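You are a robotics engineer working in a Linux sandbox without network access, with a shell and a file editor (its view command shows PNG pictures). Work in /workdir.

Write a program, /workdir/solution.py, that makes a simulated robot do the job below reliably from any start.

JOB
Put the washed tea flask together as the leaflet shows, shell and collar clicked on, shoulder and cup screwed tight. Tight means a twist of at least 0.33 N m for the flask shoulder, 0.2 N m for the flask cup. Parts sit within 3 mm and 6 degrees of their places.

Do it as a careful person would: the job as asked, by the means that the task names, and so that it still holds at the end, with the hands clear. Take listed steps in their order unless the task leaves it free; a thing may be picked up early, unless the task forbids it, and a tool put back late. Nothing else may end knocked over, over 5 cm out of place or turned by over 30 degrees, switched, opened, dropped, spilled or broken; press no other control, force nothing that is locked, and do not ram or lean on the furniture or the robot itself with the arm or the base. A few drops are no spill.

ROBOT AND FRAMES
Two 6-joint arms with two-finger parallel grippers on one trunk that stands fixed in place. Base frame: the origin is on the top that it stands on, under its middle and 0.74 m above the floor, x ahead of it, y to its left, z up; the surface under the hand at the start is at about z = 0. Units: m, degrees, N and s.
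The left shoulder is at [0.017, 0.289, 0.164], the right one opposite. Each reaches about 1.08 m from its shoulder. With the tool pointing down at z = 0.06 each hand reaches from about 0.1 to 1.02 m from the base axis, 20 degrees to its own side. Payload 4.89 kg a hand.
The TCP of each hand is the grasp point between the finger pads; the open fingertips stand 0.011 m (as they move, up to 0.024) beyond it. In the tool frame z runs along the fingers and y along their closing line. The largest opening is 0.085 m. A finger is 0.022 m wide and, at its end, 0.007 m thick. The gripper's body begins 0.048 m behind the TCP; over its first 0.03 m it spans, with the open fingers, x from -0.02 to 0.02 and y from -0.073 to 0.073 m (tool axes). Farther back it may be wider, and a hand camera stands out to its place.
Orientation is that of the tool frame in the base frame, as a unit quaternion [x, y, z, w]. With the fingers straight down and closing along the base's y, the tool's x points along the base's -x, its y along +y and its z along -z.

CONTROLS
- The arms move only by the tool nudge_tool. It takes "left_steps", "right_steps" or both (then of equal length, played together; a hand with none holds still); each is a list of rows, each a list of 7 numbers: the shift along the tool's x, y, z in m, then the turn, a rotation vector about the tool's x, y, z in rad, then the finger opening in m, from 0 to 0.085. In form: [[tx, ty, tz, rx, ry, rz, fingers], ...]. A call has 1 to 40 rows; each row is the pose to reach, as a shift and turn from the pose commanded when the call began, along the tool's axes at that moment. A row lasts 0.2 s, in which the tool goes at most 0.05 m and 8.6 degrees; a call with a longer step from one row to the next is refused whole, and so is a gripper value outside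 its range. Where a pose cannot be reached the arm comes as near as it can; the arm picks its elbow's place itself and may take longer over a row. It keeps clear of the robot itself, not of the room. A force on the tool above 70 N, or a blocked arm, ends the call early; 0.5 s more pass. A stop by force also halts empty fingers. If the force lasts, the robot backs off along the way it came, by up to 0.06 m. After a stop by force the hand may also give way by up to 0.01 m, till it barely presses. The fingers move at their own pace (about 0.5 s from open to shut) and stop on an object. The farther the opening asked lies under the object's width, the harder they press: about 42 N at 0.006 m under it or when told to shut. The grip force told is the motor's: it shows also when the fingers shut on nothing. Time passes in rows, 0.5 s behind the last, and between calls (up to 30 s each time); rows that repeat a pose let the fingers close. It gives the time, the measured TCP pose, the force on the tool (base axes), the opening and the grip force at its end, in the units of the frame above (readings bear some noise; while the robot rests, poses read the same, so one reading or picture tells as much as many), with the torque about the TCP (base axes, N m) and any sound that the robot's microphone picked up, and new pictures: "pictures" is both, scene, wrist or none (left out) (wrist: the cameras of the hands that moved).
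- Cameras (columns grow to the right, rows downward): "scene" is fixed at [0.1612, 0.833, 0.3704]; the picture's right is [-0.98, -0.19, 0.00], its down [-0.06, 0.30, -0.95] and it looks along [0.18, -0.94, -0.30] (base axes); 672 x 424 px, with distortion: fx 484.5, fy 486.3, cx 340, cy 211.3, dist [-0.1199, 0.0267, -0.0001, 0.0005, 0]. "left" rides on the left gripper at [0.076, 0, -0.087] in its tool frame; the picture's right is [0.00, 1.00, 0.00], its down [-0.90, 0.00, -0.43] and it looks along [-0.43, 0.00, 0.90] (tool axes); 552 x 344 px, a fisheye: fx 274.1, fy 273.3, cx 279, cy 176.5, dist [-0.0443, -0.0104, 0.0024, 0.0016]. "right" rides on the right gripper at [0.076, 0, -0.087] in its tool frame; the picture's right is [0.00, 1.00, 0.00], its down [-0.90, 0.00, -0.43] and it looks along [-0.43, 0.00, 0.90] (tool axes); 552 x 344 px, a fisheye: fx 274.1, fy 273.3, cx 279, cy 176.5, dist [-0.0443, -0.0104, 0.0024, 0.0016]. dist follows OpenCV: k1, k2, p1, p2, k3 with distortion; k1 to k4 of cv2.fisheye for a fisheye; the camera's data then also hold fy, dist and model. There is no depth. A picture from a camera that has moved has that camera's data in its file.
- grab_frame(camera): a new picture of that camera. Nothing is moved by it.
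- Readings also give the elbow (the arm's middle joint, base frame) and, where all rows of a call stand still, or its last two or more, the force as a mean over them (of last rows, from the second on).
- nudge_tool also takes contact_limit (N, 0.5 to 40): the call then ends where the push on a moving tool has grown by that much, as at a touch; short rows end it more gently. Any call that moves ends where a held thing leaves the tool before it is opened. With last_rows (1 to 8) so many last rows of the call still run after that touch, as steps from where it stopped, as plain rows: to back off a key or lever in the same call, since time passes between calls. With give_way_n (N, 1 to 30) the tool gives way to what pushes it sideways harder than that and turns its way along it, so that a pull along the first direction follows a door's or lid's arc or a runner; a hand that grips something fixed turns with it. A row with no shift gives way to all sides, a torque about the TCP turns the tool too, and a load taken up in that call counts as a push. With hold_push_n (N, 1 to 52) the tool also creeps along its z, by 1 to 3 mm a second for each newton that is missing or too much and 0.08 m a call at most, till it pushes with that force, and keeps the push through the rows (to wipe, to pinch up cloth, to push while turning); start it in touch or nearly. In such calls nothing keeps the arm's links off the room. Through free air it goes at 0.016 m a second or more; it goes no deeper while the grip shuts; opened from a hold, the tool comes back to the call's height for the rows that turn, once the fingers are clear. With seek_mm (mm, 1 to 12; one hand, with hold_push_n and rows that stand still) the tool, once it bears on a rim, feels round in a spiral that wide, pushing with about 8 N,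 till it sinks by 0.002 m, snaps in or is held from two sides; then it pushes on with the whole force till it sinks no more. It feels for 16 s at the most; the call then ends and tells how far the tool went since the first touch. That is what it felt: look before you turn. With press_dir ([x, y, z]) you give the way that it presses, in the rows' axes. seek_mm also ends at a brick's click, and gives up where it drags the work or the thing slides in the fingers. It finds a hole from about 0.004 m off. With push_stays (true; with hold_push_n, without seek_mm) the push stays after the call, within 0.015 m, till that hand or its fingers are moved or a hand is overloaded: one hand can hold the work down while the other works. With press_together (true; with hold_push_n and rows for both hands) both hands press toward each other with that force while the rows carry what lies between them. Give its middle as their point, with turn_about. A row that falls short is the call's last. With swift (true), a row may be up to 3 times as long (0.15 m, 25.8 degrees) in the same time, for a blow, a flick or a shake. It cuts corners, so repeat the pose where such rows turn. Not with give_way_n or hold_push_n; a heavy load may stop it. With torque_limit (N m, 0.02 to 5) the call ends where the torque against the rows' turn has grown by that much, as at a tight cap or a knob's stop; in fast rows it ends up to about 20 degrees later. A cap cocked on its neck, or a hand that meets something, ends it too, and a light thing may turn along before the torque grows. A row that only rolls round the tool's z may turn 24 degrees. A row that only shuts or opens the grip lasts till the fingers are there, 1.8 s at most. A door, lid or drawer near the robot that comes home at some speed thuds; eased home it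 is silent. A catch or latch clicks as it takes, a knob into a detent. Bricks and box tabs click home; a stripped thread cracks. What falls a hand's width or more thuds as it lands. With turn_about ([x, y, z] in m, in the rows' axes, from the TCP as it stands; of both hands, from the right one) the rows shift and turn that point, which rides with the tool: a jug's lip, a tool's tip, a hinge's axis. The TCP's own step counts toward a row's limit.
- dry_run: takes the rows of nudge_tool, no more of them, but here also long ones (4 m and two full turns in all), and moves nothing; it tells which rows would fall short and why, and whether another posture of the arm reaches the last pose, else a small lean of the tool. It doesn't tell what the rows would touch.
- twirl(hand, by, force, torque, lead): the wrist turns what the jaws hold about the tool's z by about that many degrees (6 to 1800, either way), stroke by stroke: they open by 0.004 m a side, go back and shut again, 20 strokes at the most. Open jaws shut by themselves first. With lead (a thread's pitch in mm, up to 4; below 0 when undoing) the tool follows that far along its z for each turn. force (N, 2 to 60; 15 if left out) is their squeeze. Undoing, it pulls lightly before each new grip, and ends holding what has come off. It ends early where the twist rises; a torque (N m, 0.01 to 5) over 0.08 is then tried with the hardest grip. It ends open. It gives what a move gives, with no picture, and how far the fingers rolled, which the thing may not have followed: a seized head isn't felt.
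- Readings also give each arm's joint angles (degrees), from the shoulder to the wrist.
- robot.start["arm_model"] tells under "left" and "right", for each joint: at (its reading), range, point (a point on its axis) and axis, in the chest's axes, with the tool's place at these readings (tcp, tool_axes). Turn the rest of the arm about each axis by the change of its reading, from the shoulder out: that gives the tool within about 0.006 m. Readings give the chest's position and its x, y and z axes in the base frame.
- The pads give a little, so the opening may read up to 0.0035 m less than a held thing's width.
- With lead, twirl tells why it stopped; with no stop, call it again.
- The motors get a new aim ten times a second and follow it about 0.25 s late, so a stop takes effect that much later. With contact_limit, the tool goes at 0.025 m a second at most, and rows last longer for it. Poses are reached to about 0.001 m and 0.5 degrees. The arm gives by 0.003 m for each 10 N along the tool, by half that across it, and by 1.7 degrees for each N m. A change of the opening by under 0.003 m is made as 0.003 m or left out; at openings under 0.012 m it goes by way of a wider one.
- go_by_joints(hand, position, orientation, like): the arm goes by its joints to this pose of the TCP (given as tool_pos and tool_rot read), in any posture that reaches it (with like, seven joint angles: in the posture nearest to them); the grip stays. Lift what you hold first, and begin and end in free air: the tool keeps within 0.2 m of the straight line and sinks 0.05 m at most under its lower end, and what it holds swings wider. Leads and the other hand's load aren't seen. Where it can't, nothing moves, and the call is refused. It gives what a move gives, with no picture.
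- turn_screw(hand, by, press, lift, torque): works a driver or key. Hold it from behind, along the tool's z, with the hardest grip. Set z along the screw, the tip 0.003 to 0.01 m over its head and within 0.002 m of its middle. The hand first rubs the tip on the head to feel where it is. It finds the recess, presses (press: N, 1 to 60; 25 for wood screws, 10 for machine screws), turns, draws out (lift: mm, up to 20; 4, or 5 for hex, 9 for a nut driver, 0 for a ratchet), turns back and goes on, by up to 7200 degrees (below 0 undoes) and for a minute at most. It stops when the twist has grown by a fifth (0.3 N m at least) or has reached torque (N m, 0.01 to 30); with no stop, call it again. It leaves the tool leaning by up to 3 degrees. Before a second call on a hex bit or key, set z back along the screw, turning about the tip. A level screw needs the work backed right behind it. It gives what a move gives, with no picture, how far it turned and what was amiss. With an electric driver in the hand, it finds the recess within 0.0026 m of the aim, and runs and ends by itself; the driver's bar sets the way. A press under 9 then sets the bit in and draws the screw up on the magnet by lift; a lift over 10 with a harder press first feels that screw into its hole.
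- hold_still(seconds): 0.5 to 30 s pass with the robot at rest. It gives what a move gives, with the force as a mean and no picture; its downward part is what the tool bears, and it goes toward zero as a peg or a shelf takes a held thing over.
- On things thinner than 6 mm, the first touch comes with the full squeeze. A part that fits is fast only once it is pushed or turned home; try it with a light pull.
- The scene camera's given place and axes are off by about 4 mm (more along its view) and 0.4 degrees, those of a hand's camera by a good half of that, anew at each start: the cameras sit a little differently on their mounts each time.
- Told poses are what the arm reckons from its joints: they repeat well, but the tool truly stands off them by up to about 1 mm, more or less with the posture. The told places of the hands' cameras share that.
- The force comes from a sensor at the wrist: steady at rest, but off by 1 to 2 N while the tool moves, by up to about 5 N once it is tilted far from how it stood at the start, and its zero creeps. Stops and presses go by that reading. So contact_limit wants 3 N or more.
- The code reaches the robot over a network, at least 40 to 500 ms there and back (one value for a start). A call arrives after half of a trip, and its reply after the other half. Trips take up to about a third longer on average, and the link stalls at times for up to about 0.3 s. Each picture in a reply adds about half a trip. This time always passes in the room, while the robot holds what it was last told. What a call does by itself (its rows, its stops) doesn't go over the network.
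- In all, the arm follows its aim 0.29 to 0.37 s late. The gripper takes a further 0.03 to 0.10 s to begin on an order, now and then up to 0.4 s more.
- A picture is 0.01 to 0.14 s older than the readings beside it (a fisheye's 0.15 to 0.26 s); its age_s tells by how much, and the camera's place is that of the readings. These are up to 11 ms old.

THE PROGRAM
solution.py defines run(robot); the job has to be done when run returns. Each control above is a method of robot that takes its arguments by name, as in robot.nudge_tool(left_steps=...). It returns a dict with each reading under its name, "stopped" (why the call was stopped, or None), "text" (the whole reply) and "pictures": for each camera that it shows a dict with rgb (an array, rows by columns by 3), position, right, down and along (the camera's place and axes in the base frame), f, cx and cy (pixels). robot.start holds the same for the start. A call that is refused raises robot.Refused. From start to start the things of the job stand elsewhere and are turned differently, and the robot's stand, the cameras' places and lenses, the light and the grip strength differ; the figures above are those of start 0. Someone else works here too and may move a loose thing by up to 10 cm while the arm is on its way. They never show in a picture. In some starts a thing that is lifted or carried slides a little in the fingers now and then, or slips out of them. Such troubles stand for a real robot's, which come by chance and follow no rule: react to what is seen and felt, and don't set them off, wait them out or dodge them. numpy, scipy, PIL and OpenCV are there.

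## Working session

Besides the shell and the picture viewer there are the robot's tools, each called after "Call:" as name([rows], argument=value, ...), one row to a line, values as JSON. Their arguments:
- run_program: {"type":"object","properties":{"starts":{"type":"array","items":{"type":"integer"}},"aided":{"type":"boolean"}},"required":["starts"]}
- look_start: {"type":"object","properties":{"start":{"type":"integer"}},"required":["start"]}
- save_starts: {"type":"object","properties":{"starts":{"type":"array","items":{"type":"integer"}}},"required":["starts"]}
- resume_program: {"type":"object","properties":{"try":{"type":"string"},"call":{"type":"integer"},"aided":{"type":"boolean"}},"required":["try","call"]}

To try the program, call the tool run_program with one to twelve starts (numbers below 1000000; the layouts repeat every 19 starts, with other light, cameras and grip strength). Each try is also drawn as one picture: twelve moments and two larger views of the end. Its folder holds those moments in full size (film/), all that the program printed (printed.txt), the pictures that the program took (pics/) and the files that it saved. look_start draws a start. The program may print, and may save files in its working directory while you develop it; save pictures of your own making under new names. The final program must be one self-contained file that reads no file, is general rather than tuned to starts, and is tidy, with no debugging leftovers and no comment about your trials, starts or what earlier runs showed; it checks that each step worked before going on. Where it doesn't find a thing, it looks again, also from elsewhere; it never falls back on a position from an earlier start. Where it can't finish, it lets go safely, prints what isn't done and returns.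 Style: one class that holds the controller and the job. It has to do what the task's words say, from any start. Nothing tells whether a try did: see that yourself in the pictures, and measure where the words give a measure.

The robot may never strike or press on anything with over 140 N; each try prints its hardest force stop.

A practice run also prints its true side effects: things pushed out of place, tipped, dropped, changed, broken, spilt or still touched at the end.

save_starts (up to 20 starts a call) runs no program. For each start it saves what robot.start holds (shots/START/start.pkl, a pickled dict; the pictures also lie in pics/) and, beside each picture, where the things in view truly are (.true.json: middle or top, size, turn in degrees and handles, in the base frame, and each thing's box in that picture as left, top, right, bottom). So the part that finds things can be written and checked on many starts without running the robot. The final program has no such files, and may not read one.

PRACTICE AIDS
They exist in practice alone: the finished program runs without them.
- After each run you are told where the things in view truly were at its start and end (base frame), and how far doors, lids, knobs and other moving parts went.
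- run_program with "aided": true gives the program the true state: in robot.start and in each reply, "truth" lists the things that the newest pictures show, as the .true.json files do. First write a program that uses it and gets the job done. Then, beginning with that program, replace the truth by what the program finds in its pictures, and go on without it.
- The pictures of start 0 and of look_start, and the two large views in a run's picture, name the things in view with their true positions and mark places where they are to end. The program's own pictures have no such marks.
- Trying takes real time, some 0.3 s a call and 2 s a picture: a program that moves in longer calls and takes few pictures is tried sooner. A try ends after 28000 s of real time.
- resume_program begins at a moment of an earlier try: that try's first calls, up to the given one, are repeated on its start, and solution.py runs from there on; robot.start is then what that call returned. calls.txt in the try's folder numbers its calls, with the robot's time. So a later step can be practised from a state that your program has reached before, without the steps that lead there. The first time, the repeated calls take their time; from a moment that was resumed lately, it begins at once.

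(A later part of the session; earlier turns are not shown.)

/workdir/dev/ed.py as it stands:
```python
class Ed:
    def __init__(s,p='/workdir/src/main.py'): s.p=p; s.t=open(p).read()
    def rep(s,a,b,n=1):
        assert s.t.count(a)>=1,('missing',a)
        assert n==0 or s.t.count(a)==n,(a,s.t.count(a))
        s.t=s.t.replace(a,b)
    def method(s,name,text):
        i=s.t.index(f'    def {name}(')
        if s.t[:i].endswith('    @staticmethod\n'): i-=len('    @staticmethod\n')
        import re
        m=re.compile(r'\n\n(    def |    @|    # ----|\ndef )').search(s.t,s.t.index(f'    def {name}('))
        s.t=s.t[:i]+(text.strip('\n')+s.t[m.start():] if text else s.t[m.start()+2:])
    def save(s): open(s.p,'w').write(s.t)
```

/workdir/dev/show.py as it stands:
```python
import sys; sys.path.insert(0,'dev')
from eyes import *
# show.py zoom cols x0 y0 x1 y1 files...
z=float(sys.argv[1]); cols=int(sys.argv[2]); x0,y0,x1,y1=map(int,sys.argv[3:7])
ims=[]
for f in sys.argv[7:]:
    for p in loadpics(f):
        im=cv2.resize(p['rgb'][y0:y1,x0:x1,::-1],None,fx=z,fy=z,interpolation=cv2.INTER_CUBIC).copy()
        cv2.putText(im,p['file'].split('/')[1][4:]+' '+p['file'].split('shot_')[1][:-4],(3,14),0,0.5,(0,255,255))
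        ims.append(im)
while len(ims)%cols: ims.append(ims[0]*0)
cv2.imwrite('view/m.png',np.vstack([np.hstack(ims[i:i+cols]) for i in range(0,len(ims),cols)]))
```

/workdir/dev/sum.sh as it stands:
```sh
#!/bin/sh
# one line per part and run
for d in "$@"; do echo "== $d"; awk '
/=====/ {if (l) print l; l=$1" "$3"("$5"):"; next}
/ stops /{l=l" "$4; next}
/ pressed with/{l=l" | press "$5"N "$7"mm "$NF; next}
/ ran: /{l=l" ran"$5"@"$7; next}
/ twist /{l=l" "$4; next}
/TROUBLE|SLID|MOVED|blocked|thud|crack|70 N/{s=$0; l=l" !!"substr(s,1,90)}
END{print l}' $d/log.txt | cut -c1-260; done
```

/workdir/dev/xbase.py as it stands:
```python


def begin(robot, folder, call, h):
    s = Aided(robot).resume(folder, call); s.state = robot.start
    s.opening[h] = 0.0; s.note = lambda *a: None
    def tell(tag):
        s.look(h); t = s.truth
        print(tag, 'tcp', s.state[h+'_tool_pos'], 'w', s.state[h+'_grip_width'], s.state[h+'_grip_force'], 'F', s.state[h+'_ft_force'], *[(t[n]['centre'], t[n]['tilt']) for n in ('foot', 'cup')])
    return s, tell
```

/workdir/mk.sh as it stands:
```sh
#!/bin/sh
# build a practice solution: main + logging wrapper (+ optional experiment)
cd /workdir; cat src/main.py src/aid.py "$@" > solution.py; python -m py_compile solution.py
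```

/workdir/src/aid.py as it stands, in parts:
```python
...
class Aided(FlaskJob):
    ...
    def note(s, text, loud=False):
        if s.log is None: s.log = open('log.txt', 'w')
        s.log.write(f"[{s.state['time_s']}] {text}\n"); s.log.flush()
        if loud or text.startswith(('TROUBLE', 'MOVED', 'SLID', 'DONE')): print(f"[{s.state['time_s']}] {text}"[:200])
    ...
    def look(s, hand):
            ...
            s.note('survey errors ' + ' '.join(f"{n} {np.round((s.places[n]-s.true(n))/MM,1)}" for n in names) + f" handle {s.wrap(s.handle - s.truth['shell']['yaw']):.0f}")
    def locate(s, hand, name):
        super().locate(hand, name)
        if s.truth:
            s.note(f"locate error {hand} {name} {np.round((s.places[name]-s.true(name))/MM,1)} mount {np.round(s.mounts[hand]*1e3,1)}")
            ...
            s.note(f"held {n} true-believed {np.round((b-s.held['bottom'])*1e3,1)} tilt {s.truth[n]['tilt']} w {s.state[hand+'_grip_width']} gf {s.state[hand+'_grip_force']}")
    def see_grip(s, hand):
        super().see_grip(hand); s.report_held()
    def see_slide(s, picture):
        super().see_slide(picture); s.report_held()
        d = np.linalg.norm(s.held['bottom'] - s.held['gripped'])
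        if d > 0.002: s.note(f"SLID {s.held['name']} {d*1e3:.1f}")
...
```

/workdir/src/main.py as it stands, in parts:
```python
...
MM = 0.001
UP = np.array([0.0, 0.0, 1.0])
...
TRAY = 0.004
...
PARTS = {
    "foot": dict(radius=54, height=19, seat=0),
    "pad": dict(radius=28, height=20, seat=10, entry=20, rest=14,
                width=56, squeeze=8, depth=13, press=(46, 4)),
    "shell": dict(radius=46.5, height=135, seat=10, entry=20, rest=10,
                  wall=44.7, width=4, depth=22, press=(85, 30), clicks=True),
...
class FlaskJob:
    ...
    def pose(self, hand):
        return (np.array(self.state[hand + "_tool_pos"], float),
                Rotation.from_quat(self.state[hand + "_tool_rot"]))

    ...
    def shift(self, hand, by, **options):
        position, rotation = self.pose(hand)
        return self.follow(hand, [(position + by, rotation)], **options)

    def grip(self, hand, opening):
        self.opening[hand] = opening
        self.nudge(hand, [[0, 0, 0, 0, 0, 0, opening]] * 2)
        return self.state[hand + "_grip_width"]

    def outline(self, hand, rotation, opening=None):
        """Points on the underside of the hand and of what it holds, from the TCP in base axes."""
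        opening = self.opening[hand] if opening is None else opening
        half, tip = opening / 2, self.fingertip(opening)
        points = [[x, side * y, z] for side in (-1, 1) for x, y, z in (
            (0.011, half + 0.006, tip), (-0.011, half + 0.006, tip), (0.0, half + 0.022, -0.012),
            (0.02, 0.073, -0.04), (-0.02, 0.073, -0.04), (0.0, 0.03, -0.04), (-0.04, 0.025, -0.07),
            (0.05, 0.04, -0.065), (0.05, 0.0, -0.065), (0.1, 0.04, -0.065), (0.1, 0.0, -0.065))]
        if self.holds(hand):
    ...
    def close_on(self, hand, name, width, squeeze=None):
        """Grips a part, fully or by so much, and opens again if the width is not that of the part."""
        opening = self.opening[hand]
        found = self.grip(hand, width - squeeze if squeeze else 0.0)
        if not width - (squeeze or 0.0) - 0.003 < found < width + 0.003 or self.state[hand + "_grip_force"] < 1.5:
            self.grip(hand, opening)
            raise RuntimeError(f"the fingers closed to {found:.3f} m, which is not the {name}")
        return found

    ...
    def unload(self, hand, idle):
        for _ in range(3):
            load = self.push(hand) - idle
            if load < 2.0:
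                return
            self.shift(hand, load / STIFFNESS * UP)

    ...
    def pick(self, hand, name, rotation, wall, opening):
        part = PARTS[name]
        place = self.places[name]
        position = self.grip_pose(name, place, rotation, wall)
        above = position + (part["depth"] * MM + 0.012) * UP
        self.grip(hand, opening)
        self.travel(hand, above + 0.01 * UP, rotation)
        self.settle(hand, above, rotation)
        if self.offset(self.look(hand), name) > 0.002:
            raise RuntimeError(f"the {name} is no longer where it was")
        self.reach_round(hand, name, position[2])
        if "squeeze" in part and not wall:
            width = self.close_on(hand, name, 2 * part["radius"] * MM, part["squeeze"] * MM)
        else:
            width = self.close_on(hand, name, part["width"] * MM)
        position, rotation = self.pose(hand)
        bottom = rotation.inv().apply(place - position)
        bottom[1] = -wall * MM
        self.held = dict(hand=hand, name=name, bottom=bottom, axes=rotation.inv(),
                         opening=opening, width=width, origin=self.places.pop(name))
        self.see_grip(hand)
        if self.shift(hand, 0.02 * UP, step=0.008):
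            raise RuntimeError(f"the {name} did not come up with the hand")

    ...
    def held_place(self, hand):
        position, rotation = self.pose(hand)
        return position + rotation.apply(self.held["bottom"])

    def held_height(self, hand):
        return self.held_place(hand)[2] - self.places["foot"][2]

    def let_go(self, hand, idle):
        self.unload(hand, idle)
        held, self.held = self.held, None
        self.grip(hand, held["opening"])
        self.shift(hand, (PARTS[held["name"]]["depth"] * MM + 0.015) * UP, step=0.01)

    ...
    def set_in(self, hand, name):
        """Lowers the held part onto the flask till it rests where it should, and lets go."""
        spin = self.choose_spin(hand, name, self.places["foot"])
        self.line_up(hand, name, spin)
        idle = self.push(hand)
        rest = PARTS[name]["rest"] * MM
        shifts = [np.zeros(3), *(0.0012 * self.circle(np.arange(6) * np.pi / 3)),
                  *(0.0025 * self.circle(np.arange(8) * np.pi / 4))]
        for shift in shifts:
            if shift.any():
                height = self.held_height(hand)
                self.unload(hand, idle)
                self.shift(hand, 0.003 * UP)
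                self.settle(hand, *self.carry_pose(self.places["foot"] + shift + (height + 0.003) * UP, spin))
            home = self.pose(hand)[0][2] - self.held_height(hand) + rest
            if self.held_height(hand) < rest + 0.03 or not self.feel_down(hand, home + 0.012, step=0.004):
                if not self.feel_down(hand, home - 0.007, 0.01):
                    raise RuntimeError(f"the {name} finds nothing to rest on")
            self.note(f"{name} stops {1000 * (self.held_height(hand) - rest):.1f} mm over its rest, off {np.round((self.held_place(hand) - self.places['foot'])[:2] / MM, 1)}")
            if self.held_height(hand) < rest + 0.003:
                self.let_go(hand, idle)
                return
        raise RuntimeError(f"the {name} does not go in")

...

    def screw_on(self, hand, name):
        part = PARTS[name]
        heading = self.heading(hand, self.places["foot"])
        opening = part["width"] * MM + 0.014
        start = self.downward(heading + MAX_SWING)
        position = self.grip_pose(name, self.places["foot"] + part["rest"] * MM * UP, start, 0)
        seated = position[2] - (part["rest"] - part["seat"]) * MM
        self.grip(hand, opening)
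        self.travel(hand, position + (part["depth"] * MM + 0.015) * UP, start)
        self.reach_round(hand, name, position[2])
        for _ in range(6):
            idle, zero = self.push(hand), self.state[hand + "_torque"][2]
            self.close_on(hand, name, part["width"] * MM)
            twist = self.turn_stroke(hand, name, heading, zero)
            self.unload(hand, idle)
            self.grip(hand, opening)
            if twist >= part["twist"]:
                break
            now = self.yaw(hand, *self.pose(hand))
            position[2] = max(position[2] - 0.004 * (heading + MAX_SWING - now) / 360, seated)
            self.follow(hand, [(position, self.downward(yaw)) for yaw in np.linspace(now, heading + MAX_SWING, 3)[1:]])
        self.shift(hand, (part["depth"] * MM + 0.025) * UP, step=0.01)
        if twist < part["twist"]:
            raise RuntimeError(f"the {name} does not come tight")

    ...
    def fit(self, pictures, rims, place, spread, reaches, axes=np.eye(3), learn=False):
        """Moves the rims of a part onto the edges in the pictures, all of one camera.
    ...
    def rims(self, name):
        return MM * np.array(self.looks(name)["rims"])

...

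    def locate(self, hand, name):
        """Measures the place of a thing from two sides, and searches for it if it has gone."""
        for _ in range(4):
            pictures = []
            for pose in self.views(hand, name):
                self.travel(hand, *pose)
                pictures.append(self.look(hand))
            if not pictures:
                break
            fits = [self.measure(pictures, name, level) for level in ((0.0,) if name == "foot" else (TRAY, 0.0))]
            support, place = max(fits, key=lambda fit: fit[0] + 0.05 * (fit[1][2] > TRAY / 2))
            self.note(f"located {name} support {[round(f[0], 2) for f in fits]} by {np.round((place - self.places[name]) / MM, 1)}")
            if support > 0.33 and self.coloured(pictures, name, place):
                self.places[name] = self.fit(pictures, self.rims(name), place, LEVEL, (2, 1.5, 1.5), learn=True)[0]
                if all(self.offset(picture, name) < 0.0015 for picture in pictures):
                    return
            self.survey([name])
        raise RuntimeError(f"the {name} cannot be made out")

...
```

```bash
cd /workdir && grep -A24 "===== cup" runs/028_start121/log.txt | grep -v shot | cut -c1-150 | tail -n 12;  grep " cup stops" runs/028_start121/log.txt | cut -c1-80 | head -5; grep -h "slide\|true-bel" runs/028_start123/log.txt | cut -c1-120; python dev/show.py 1 2 0 0 552 344 'runs/028_start121/shot*see_grip_cup*' 'runs/028_start121/shot*line_up_cup*' 'runs/028_start121/shot*pick_cup*'
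```

```text
[869.0] located cup support [np.float32(0.64), np.float32(0.36)] by [-0.3 -0.4  0. ]
[869.0] offset cup [-0. -0.  0.] support 0.62
[869.0] offset cup [0.1 0.  0. ] support 0.63
[869.0] locate error right cup [-0.1  0.6  0. ] mount [ 0.6  1.4  1.4 -2.3  4.1 -5.2]
[879.6] offset cup [-0.4 -0.1  0. ] support 0.50
[887.0] in hand flat cup [ 0.8  0.3 -0. ] support 0.52
[887.0] held cup true-believed [-0.8 -1.4  0. ] tilt 0 w 0.0609 gf 31.2
[896.8] offset foot [ 0.1 -0.1 -0. ] support 0.80
[900.1] slide cup [0. 0.] merit 0.62 from 0.62
[900.1] held cup true-believed [-0.9 -0.6  0.2] tilt 0 w 0.0609 gf 31.5
[908.1] cup stops 29.5 mm over its rest, off [ 0.8 -0.1]
[918.6] cup stops 13.2 mm over its rest, off [1.3 0.1]
[908.1] cup stops 29.5 mm over its rest, off [ 0.8 -0.1]
[918.6] cup stops 13.2 mm over its rest, off [1.3 0.1]
[927.3] cup stops 3.8 mm over its rest, off [0.6 1.7]
[934.9] cup stops 3.8 mm over its rest, off [-0.8  1.2]
[942.5] cup stops 3.7 mm over its rest, off [-1.   0.8]
[135.6] held pad true-believed [ 1.  -0.1  0. ] tilt 0 w 0.05 gf 6.6
[146.7] slide pad [0. 0.] merit 0.81 from 0.81
[146.7] held pad true-believed [0.9 0.1 0.2] tilt 0 w 0.05 gf 6.1
[213.1] held shell true-believed [-0.9 -0.4  0. ] tilt 0 w 0.0041 gf 38.2
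[229.9] slide shell [0.  2.4] merit 0.71 from 0.57
[229.9] held shell true-believed [ 1.2 -1.2  0.2] tilt 0 w 0.0041 gf 38.5
[299.8] held liner true-believed [-0.6 -0.4  0. ] tilt 0 w 0.0321 gf 42.1
```

View /workdir/view/m.png

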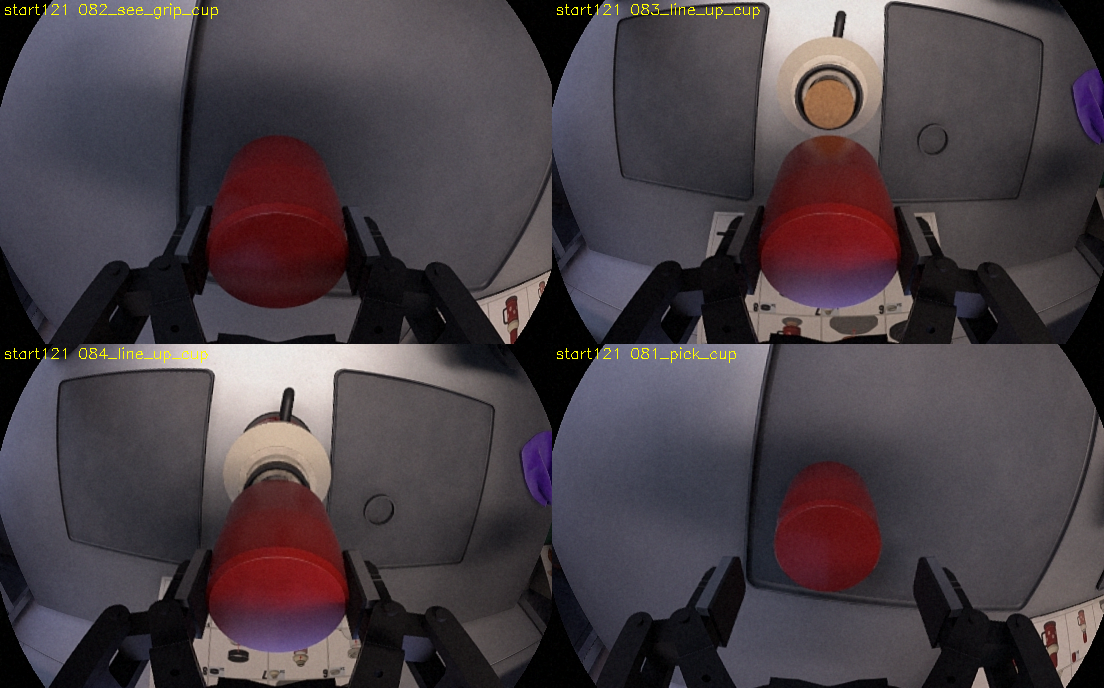

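```bash
cd /workdir && for r in runs/028*; do echo -n "${r: -3}: "; grep -h "in hand flat\|true-bel" $r/log.txt | python -c "
import sys,re
L=sys.stdin.read().splitlines()
for a,b in zip(L,L[1:]):
    if 'flat' in a:
        f=lambda s:re.findall(r'\[([^\]]*)\]',s)[1].split()[:2]
        print(a.split()[4][:4],','.join(f(a)),'/',','.join(f(b)),end=' | ')
print()"; done | cut -c1-250; grep -h "locate error" runs/028*/log.txt | python -c "
import sys,re,numpy as np
R={}
for l in sys.stdin:
    w=l.split(); R.setdefault(w[4],[]).append([float(x) for x in re.findall(r'\[([^\]]*)\]',l)[1].split()])
for k,v in R.items(): v=np.array(v); print(k,len(v),'rms',np.round(np.sqrt((v**2).mean(0)),1),'max',np.abs(v).max(0))"; grep -h "located" runs/028*/log.txt | sed 's/np.float32//g' | awk '{a[$3]=a[$3]" "$5$6} END{for(k in a) print k, substr(a[k],1,200)}' | tr -d '()[]'
```

```text
120: pad -0.6,-0.2 / 0.4,0. | shel 1.,0.4 / -0.5,-0.5 | line -0.4,0.1 / 0.4,-0.1 | seal -1.,-0.1 / 0.2,0.8 | shou -0.1,-0.1 / -0.5,-0.1 | coll -0.5,-0.4 / -0.1,-0.1 | stra -0.3,-0.6 / 0.4,0.9 | cork -0.4,-0.7 / 0.2,0.5 | cup 0.2,0.2 / -0.4,-0. | 
121: pad -0.,0. / 0.3,0.4 | shel -0.6,0.6 / 0.2,-1.4 | line 0.3,0.3 / -0.2,-0.9 | seal -0.1,0.1 / 0.3,-0. | shou 0.4,0.4 / -0.2,-1.2 | coll 0.5,0.1 / 0.2,-0.9 | stra -0.2,-0.2 / 0.5,-0.2 | cork -0.1,-0.1 / 0.1,0.6 | cup 0.8,0.3 / -0.8,-1.4 | 
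122: pad 0.,-0.3 / 0.8,-1.6 | shel 1.2,0.8 / -0.1,-0.5 | line -0.2,0.4 / 0.2,0.1 | seal -0.5,-0. / 0.4,-0.2 | shou 0.2,-0.2 / -0.2,0.4 | coll -0.4,-0.1 / -0.2,-0. | stra -0.3,-0.2 / 0.2,0. | cork -0.3,-0.1 / 0.3,-0.4 | cup 0.2,-0.2 / 0.2,-0.9 | 
123: pad -0.6,0.3 / 1.,-0.1 | shel 0.3,0.7 / -0.9,-0.4 | line -0.6,-0.6 / -0.6,-0.4 | 
124: 
125: pad 0.2,0.1 / 0.8,-1.8 | shel -0.4,0.6 / -0.4,0.4 | line 0.7,0.6 / -0.5,0.6 | seal 0.4,0.5 / 0.3,-0.3 | shou 0.7,0.2 / 0.3,0.1 | coll -0.3,0. / 0.8,0.6 | stra -0.1,-0.1 / 0.5,0.7 | cork -0.1,-0. / 0.6,0.3 | cup 0.5,0.4 / -0.8,0.6 | 
foot 40 rms [0.6 0.4 0. ] max [1.5 1.  0. ]
pad 6 rms [0.3 0.1 0. ] max [0.4 0.2 0. ]
shell 5 rms [0.6 0.9 0. ] max [0.9 1.6 0. ]
liner 5 rms [0.5 0.3 0. ] max [1.1 0.5 0. ]
seal 4 rms [0.3 0.3 0. ] max [0.5 0.5 0. ]
shoulder 4 rms [0.4 0.5 0. ] max [0.6 0.8 0. ]
collar 4 rms [0.4 0.3 0. ] max [0.6 0.5 0. ]
strainer 4 rms [0.3 0.3 0. ] max [0.4 0.4 0. ]
cork 4 rms [0.3 0.4 0. ] max [0.5 0.7 0. ]
cup 4 rms [0.3 0.4 0. ] max [0.4 0.6 0. ]
strainer  0.52,0.42 0.64,0.36 0.73,0.49 0.66,0.42
pad  0.88,0.44 0.77,0.39 0.88,0.64 0.88,0.36 0.88,0.33 0.85,0.42
liner  0.3,0.74 0.35,0.69 0.61,0.35 0.4,0.67 0.32,0.63
foot  0.79by 0.76by 0.8by 0.63by 0.81by 0.55by 0.61by 0.72by 0.55by 0.73by 0.78by 0.9by 0.62by 0.91by 0.43by 0.67by 0.65by 0.73by 0
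cork  0.86,0.46 0.85,0.45 0.86,0.26 0.84,0.45
shell  0.73,0.33 0.78,0.34 0.77,0.39 0.76,0.36 0.65,0.27
cup  0.52,0.28 0.64,0.36 0.55,0.21 0.52,0.32
seal  0.94,0.36 0.82,0.28 0.93,0.26 0.95,0.35
shoulder  0.62,0.36 0.67,0.39 0.58,0.31 0.57,0.37
collar  0.69,0.23 0.6,0.3 0.72,0.39 0.6,0.26
```

```bash
cd /workdir && python - <<'EOF'
import sys; sys.path.insert(0,'dev')
from ed import Ed
e=Ed()
e.rep('''        return self.state[hand + "_grip_width"]

    def outline''','''        return self.state[hand + "_grip_width"]

    def release(self, hand, opening):
        """Opens the fingers. A wide grip is eased first, so that they don't kick the part aside."""
        width = self.state[hand + "_grip_width"]
        if width > 0.02:
            self.grip(hand, width - 0.0015)
        self.grip(hand, opening)

    def outline''')
e.rep('''        self.grip(hand, held["opening"])
''','''        self.release(hand, held["opening"])
''')
e.rep('''            self.unload(hand, idle)
            self.grip(hand, opening)
''','''            self.unload(hand, idle)
            self.release(hand, opening)
''')
e.rep('''            self.grip(hand, opening)
            raise RuntimeError(f"the fingers closed''','''            self.release(hand, opening)
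            raise RuntimeError(f"the fingers closed''')
e.rep('''            if self.held_height(hand) < rest + 0.003:
                self.let_go''','''            if self.held_height(hand) > rest + 0.003:
                self.see_slide(self.look(hand))
            if self.held_height(hand) < rest + 0.003:
                self.let_go''')
e.method('see_grip','''
    def see_grip(self, hand, by_wall):
        """Notes how the part looks in the fingers. One gripped by its wall may have swung aside."""
        held = self.held
        held["picture"] = dict(self.look(hand), load=None)
        if by_wall:
            position, rotation = self.pose(hand)
            place, _, support = self.fit([held["picture"]], self.rims(held["name"]), self.held_place(hand),
                                         [0.001, 0.001, 0, 0, 0, 0], (4, 3, 2))
            self.note(f"in hand flat {held['name']} {np.round(rotation.inv().apply(place - self.held_place(hand)) / MM, 1)} support {support:.2f}")
            held["bottom"] = rotation.inv().apply(place - position)
        held["gripped"] = held["bottom"]
''')
e.rep('self.see_grip(hand)','self.see_grip(hand, wall != 0)')
e.rep('''    def screw_on(self, hand, name):
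        part = PARTS[name]
''','''    def centre_on(self, hand, name):
        """Measures the flask's place afresh by the part that sits loosely on it."""
        part = PARTS[name]
        self.places[name] = self.places["foot"] + part["rest"] * MM * UP
        self.locate(hand, name, np.linspace(part["seat"], part["rest"], 3) * MM)
        self.places["foot"][:2] = self.places.pop(name)[:2]

    def screw_on(self, hand, name):
        part = PARTS[name]
        self.centre_on(hand, name)
''')
e.rep('''    def locate(self, hand, name):
        """Measures the place of a thing from two sides, and searches for it if it has gone."""
''','''    def locate(self, hand, name, levels=(TRAY, 0.0)):
        """Measures the place of a thing from two sides, and searches for it if it has gone."""
''')
e.rep('''for level in ((0.0,) if name == "foot" else (TRAY, 0.0))]''','''for level in ((0.0,) if name == "foot" else levels)]''')
e.rep('''{[round(f[0], 2) for f in fits]}''','''{[round(float(f[0]), 2) for f in fits]}''')
e.save()
e=Ed('/workdir/src/aid.py')
e.rep('''    def locate(s, hand, name):
        super().locate(hand, name)''','''    def locate(s, hand, name, *a):
        super().locate(hand, name, *a)''')
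e.rep('''    def see_grip(s, hand):
        super().see_grip(hand)''','''    def see_grip(s, hand, w):
        super().see_grip(hand, w)''')
e.save()
EOF
./mk.sh
```

```text
(no output)
```

Call:
run_program(starts=[118,121,123,124], aided=true)

```text
start 118: the program ran to its end; ended at 1125 s after 650 calls; force stops 0; side effects: none; picture: runs/033_start118/film.png
truly, at the start (base frame, m): flask foot middle [0.355, 0.022, 0.01], turned -94.0 degrees; liner pad middle [0.31, 0.165, 0.014], turned -90.0 degrees; flask liner middle [0.517, 0.025, 0.093], turned -62.0 degrees; neck seal middle [0.504, 0.261, 0.01], turned 159.0 degrees; tea strainer middle [0.369, 0.247, 0.035], turned -14.0 degrees; flask cork middle [0.387, 0.31, 0.02], turned -115.0 degrees; flask shell middle [0.468, -0.145, 0.072], turned 173.0 degrees; flask shoulder middle [0.306, -0.145, 0.039], turned -87.0 degrees; pouring collar middle [0.297, -0.261, 0.012], turned -87.0 degrees; flask cup middle [0.371, -0.349, 0.039], turned 132.0 degrees; grey draining tray middle [0.395, -0.226, 0.006], turned -87.0 degrees; tea flask leaflet middle [0.69, -0.006, 0.133], turned -89.0 degrees; grey draining tray middle [0.4, 0.265, 0.007], turned -90.0 degrees
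truly, at the end (base frame, m): flask foot middle [0.356, 0.022, 0.01], turned -97.0 degrees; flask liner middle [0.356, 0.022, 0.112], turned -70.0 degrees; tea strainer middle [0.356, 0.022, 0.193], turned -19.0 degrees; flask cork middle [0.357, 0.022, 0.223], turned -113.0 degrees; flask shell middle [0.335, 0.022, 0.078], turned 178.0 degrees; flask shoulder middle [0.356, 0.022, 0.17], turned -85.0 degrees; pouring collar middle [0.356, 0.022, 0.202], turned -76.0 degrees; flask cup middle [0.356, 0.022, 0.213], turned -37.0 degrees; grey draining tray middle [0.4, 0.265, 0.007], turned -90.0 degrees; grey draining tray middle [0.395, -0.226, 0.006], turned -87.0 degrees
[139.1] SLID pad 5.2
[202.5] MOVED shell [0.468, -0.145, 0.072] -> [0.445, -0.226, 0.072] tilt 0 (pick_shell)
[202.5] TROUBLE the shell is no longer where it was
[203.7] TRUTH shell [0.445, -0.226, 0.072] tilt 0
The flask is put together.

start 121: the program ran to its end; ended at 1033 s after 583 calls; force stops 0; side effects: none; picture: runs/033_start121/film.png
truly, at the start (base frame, m): flask foot middle [0.354, -0.024, 0.01], turned -92.0 degrees; liner pad middle [0.27, 0.11, 0.014], turned -79.0 degrees; flask liner middle [0.503, -0.04, 0.093], turned 113.0 degrees; neck seal middle [0.366, 0.346, 0.01], turned -83.0 degrees; tea strainer middle [0.445, 0.338, 0.035], turned 26.0 degrees; flask cork middle [0.323, 0.232, 0.02], turned -42.0 degrees; flask shell middle [0.434, -0.25, 0.072], turned -99.0 degrees; flask shoulder middle [0.305, -0.199, 0.039], turned -99.0 degrees; pouring collar middle [0.273, -0.31, 0.012], turned -99.0 degrees; flask cup middle [0.441, -0.407, 0.039], turned 70.0 degrees; tea flask leaflet middle [0.69, -0.037, 0.133], turned -90.0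 degrees; grey draining tray middle [0.4, 0.215, 0.007], turned -90.0 degrees; grey draining tray middle [0.377, -0.296, 0.006], turned -99.0 degrees
truly, at the end (base frame, m): flask foot middle [0.355, -0.016, 0.01], turned -91.0 degrees; flask liner middle [0.355, -0.016, 0.112], turned 120.0 degrees; tea strainer middle [0.355, -0.015, 0.193], turned 23.0 degrees; flask cork middle [0.355, -0.015, 0.223], turned -34.0 degrees; flask shell middle [0.333, -0.015, 0.078], turned 178.0 degrees; flask shoulder middle [0.355, -0.016, 0.17], turned -90.0 degrees; pouring collar middle [0.355, -0.016, 0.202], turned -122.0 degrees; flask cup middle [0.355, -0.016, 0.213], turned -101.0 degrees; grey draining tray middle [0.377, -0.296, 0.006], turned -99.0 degrees; grey draining tray middle [0.4, 0.215, 0.007], turned -90.0 degrees; purple towel middle [0.345, 0.638, 0.015], its own corners [[0.396, 0.599, 0.001], [0.367, 0.691, 0.001], [0.263, 0.729, 0.002], [0.305, 0.483, 0.012]], 44% lying open
[145.0] SLID pad 8.0
[949.5] MOVED foot [0.354, -0.024, 0.01] -> [0.354, -0.017, 0.01] tilt 0 (locate_cup)
The flask is put together.

start 123: the program ran to its end; ended at 1056 s after 585 calls; force stops 0; side effects: none; picture: runs/033_start123/film.png
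truly, at the start (base frame, m): flask foot middle [0.301, 0.031, 0.01], turned -88.0 degrees; liner pad middle [0.34, 0.163, 0.014], turned -165.0 degrees; flask liner middle [0.435, -0.015, 0.093], turned 0.0 degrees; neck seal middle [0.301, 0.306, 0.01], turned -94.0 degrees; tea strainer middle [0.439, 0.25, 0.035], turned 89.0 degrees; flask cork middle [0.339, 0.379, 0.02], turned -99.0 degrees; flask shell middle [0.444, -0.165, 0.072], turned 70.0 degrees; flask shoulder middle [0.267, -0.173, 0.039], turned -90.0 degrees; pouring collar middle [0.252, -0.288, 0.012], turned -90.0 degrees; flask cup middle [0.406, -0.346, 0.039], turned -78.0 degrees; tea flask leaflet middle [0.688, 0.063, 0.133], turned -87.0 degrees; grey draining tray middle [0.39, 0.268, 0.007], turned -89.0 degrees; grey draining tray middle [0.352, -0.258, 0.006], turned -90.0 degrees
truly, at the end (base frame, m): flask foot middle [0.301, 0.035, 0.01], turned -90.0 degrees; flask liner middle [0.301, 0.035, 0.112], turned -6.0 degrees; tea strainer middle [0.301, 0.035, 0.193], turned 91.0 degrees; flask cork middle [0.301, 0.035, 0.223], turned -107.0 degrees; flask shell middle [0.28, 0.037, 0.078], turned 175.0 degrees; flask shoulder middle [0.301, 0.035, 0.17], turned -90.0 degrees; pouring collar middle [0.301, 0.035, 0.202], turned -127.0 degrees; flask cup middle [0.301, 0.035, 0.213], turned 112.0 degrees; grey draining tray middle [0.39, 0.268, 0.007], turned -89.0 degrees; grey draining tray middle [0.352, -0.258, 0.006], turned -90.0 degrees
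The flask is put together.

start 124: the program ran to its end; ended at 219 s after 108 calls; force stops 0; side effects: none; picture: runs/033_start124/film.png
truly, at the start (base frame, m): flask foot middle [0.318, 0.003, 0.01], turned -79.0 degrees; liner pad middle [0.224, 0.175, 0.014], turned 175.0 degrees; flask liner middle [0.415, 0.144, 0.097], turned -125.0 degrees; neck seal middle [0.329, 0.246, 0.01], turned -52.0 degrees; tea strainer middle [0.369, 0.399, 0.035], turned -132.0 degrees; flask cork middle [0.253, 0.391, 0.02], turned 98.0 degrees; flask shell middle [0.385, -0.183, 0.072], turned 156.0 degrees; flask shoulder middle [0.221, -0.159, 0.039], turned -91.0 degrees; pouring collar middle [0.203, -0.274, 0.012], turned -91.0 degrees; flask cup middle [0.296, -0.354, 0.039], turned -179.0 degrees; tea flask leaflet middle [0.641, 0.003, 0.133], turned -88.0 degrees; grey draining tray middle [0.35, 0.265, 0.007], turned -90.0 degrees; grey draining tray middle [0.304, -0.246, 0.006], turned -91.0 degrees
truly, at the end (base frame, m): flask foot middle [0.319, -0.002, 0.01], turned -79.0 degrees; liner pad middle [0.321, -0.012, 0.026], turned 166.0 degrees; flask liner middle [0.415, 0.144, 0.097], turned -124.0 degrees; neck seal middle [0.329, 0.246, 0.01], turned -52.0 degrees; tea strainer middle [0.369, 0.399, 0.035], turned -132.0 degrees; flask cork middle [0.253, 0.391, 0.02], turned 98.0 degrees; flask shell middle [0.385, -0.183, 0.072], turned 156.0 degrees; flask shoulder middle [0.221, -0.159, 0.039], turned -91.0 degrees; pouring collar middle [0.203, -0.274, 0.012], turned -91.0 degrees; flask cup middle [0.296, -0.354, 0.039], turned -179.0 degrees; grey draining tray middle [0.35, 0.265, 0.007], turned -90.0 degrees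; grey draining tray middle [0.304, -0.246, 0.006], turned -91.0 degrees
[174.6] TROUBLE the pad is not on its seat
[193.9] TROUBLE the pad is not on its seat
[213.2] TROUBLE the pad is not on its seat
Stopped because the pad is not on its seat. Not fitted: pad, shell, liner, seal, shoulder, collar, strainer, cork, cup.
```

```bash
cd /workdir; dev/sum.sh runs/033_* | cut -c1-200 | head -50; grep -A45 "===== pad" runs/033_start124/log.txt | grep -v "shot" | cut -c1-150 | tail -n 18; grep -h "slide pad\|held pad" runs/033_start1{18,21}/log.txt | cut -c1-120; python dev/show.py 1 2 0 0 552 344 'runs/033_start124/shot*see_grip_pad*' 'runs/033_start124/shot*line_up_pad*' 'runs/033_start124/shot*pick_pad*'
```

```text
== runs/033_start118
[70.4] pad(42): !![139.1] SLID pad 5.2 1.1 | press 2.1N -1.2mm False
[160.8] shell(93): !![202.5] MOVED shell [0.468, -0.145, 0.072] -> [0.445, -0.226, 0.072] tilt 0 (pick_shell) !![202.5] TROUBLE the shell is no longer where it was 1.3 | press 25.9N -0.4mm True
[367.9] liner(212): 0.0 | press 1.5N -0.3mm False
[450.4] seal(265): -0.5 | press 11.6N -0.7mm False
[528.7] shoulder(315): 0.3 ran0.09@-145.0 ran0.08@-144.9 ran-0.20@27.8 0.41 0.42 0.45 0.50 | press 1.1N 0.2mm False
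[719.4] collar(405): 0.1 | press 24.9N -0.6mm True
[799.6] strainer(459): 0.0 | press 5.7N -0.5mm False
[881.5] cork(514): -0.3 | press 9.2N -0.8mm False
[960.3] cup(568): 0.2 ran0.04@-144.9 ran-0.10@-82.5 0.22 0.26 0.31 | press 0.4N 0.3mm False
== runs/033_start121
[72.8] pad(42): !![145.0] SLID pad 8.0 1.3 | press 0.5N -1.3mm False
[166.6] shell(92): 1.1 | press 25.5N -0.4mm True
[252.5] liner(146): -0.1 | press 1.8N -0.7mm False
[330.8] seal(198): -2.2 | press 11.6N -0.9mm False
[415.5] shoulder(250): 0.6 ran0.07@-144.6 ran0.09@-144.5 ran-0.18@24.8 0.37 0.41 0.46 0.55 | press 1.0N -0.4mm False
[608.4] collar(338): -0.5 | press 24.9N -1.7mm True
[695.7] strainer(395): -0.5 | press 5.2N -0.7mm False
[783.5] cork(449): -0.4 | press 9.7N -0.8mm False
[866.5] cup(501): 0.5 !![949.5] MOVED foot [0.354, -0.024, 0.01] -> [0.354, -0.017, 0.01] tilt 0 (locate_cup) ran0.03@-144.7 ran-0.24@-88.5 0.34 | press 1.1N -0.2mm False
== runs/033_start123
[74.4] pad(42): 1.8 | press 0.4N -0.4mm False
[168.6] shell(93): 2.4 | press 25.5N -0.4mm True
[263.3] liner(147): 0.0 | press 0.5N -0.5mm False
[346.5] seal(199): -1.4 | press 11.5N -0.4mm False
[435.2] shoulder(250): 0.2 ran0.05@-144.5 ran0.08@-144.8 ran-0.20@26.1 0.36 0.40 0.46 0.50 | press 0.9N -0.1mm False
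[627.8] collar(340): -0.0 | press 25.1N -0.8mm True
[712.9] strainer(396): 0.2 | press 4.9N -0.6mm False
[803.5] cork(450): -0.0 | press 9.2N -0.4mm False
[886.6] cup(502): 0.3 ran0.04@-144.6 ran-0.18@-87.3 0.26 0.28 | press 1.8N -0.1mm False
== runs/033_start124
[77.3] pad(42): 1.6 | press 1.2N -4.8mm False !![174.6] TROUBLE the pad is not on its seat | press 0.7N -5.5mm False !![193.9] TROUBLE the pad is not on its seat | press 0.1N -5.4mm False !![213.2] TR
[112.7] locate error left foot [0.3 0.2 0. ] mount [ 0.9  1.8  1.3 -3.5 -1.2 -1. ]
[124.9] located pad support [0.87, 0.36] by [-0.1 -0.2 -0. ]
[124.9] offset pad [ 0. -0. -0.] support 0.87
[124.9] offset pad [-0.   0.1 -0. ] support 0.84
[124.9] locate error left pad [-0.2  0.2 -0. ] mount [ 0.9  1.7  1.2 -3.7 -1.1 -1. ]
[135.1] offset pad [0.3 0.  0. ] support 0.88
[141.8] held pad true-believed [-0.  -2.4 -0. ] tilt 0 w 0.0505 gf 8.1
[149.1] offset foot [ 0.1 -0.1  0. ] support 0.90
[152.9] slide pad [0. 0.] merit 0.87 from 0.87
[152.9] held pad true-believed [-0.7 -2.4 -0. ] tilt 0 w 0.0499 gf 7.8
[152.9] offset foot [-1.1  0.  -0. ] support 0.49
[158.6] pad stops 1.6 mm over its rest, off [0.4 0. ]
[172.9] pad pressed with 1.2 N, -4.8 mm over its seat, clicked False
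[174.6] TROUBLE the pad is not on its seat
[192.3] pad pressed with 0.7 N, -5.5 mm over its seat, clicked False
[193.9] TROUBLE the pad is not on its seat
[211.5] pad pressed with 0.1 N, -5.4 mm over its seat, clicked False
[213.2] TROUBLE the pad is not on its seat
[129.4] held pad true-believed [ 0.9 -1.8  0. ] tilt 0 w 0.05 gf 5.3
[139.1] slide pad [0.  5.2] merit 0.90 from 0.22
[139.1] held pad true-believed [ 1.1 -1.   0. ] tilt 1 w 0.05 gf 5.2
[134.8] held pad true-believed [0.3 0.8 0.1] tilt 0 w 0.0505 gf 7.8
[145.0] slide pad [0.8 8. ] merit 0.71 from 0.10
[145.0] held pad true-believed [ 1.2  0.5 -0.1] tilt 1 w 0.0496 gf 5.3
```

View /workdir/view/m.png

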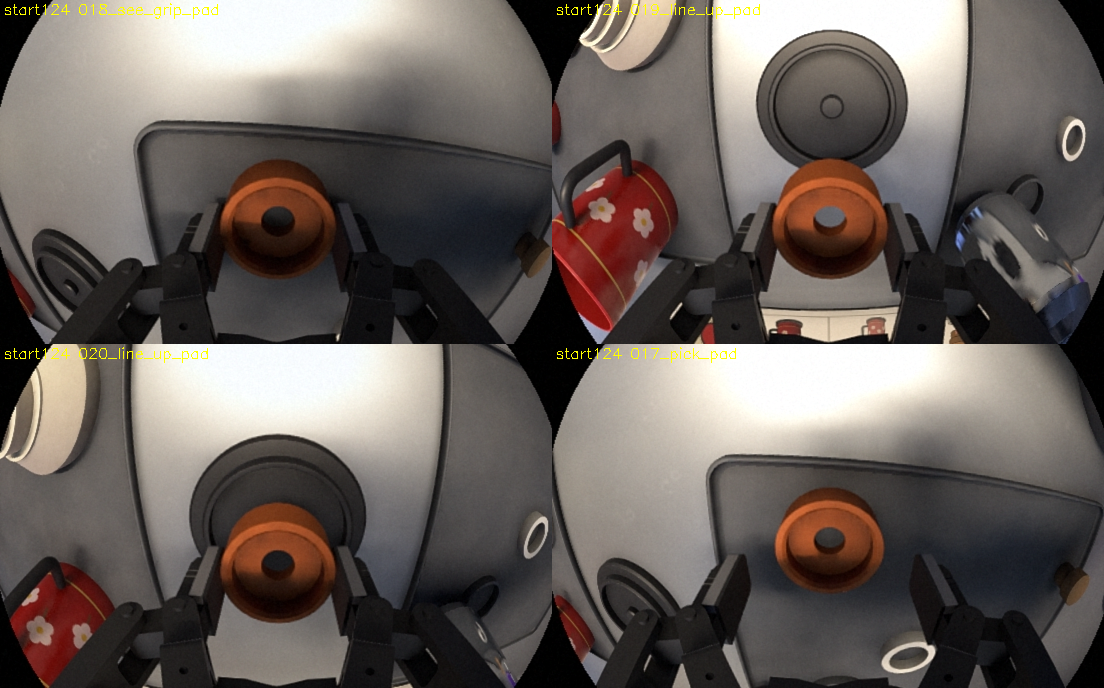

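```bash
cd /workdir && sed -n 74,90p runs/033_start124/calls.txt | tr '\n' ';'; sed -i "s/for n in ('foot', 'cup')\])/for n in names])/; s/def begin(robot, folder, call, h):/def begin(robot, folder, call, h, names=('foot','cup')):/" dev/xbase.py; cat > dev/x1.py <<'EOF'
def run(robot):
    h = 'left'; s, tell = begin(robot, '033_start124', 42, h, ('foot','pad'))
    s.opening[h] = 0.048
    tell('start')
    for w in (0.0485, 0.076):
        s.grip(h, w); tell(w)
    s.shift(h, 0.028 * UP, step=0.01); tell('up')
EOF
./mk.sh dev/xbase.py dev/x1.py
```

```text
74 149.1 s hold_still;75 149.3 s grab_frame;76 151.7 s nudge_tool;77 152.9 s hold_still;78 153.1 s grab_frame;79 155.0 s nudge_tool;80 156.3 s nudge_tool;81 158.6 s nudge_tool;82 159.9 s nudge_tool;83 161.4 s nudge_tool;84 163.1 s nudge_tool;85 164.5 s nudge_tool;86 165.8 s nudge_tool;87 167.1 s nudge_tool;88 168.4 s nudge_tool;89 169.7 s nudge_tool;90 172.9 s nudge_tool;
```

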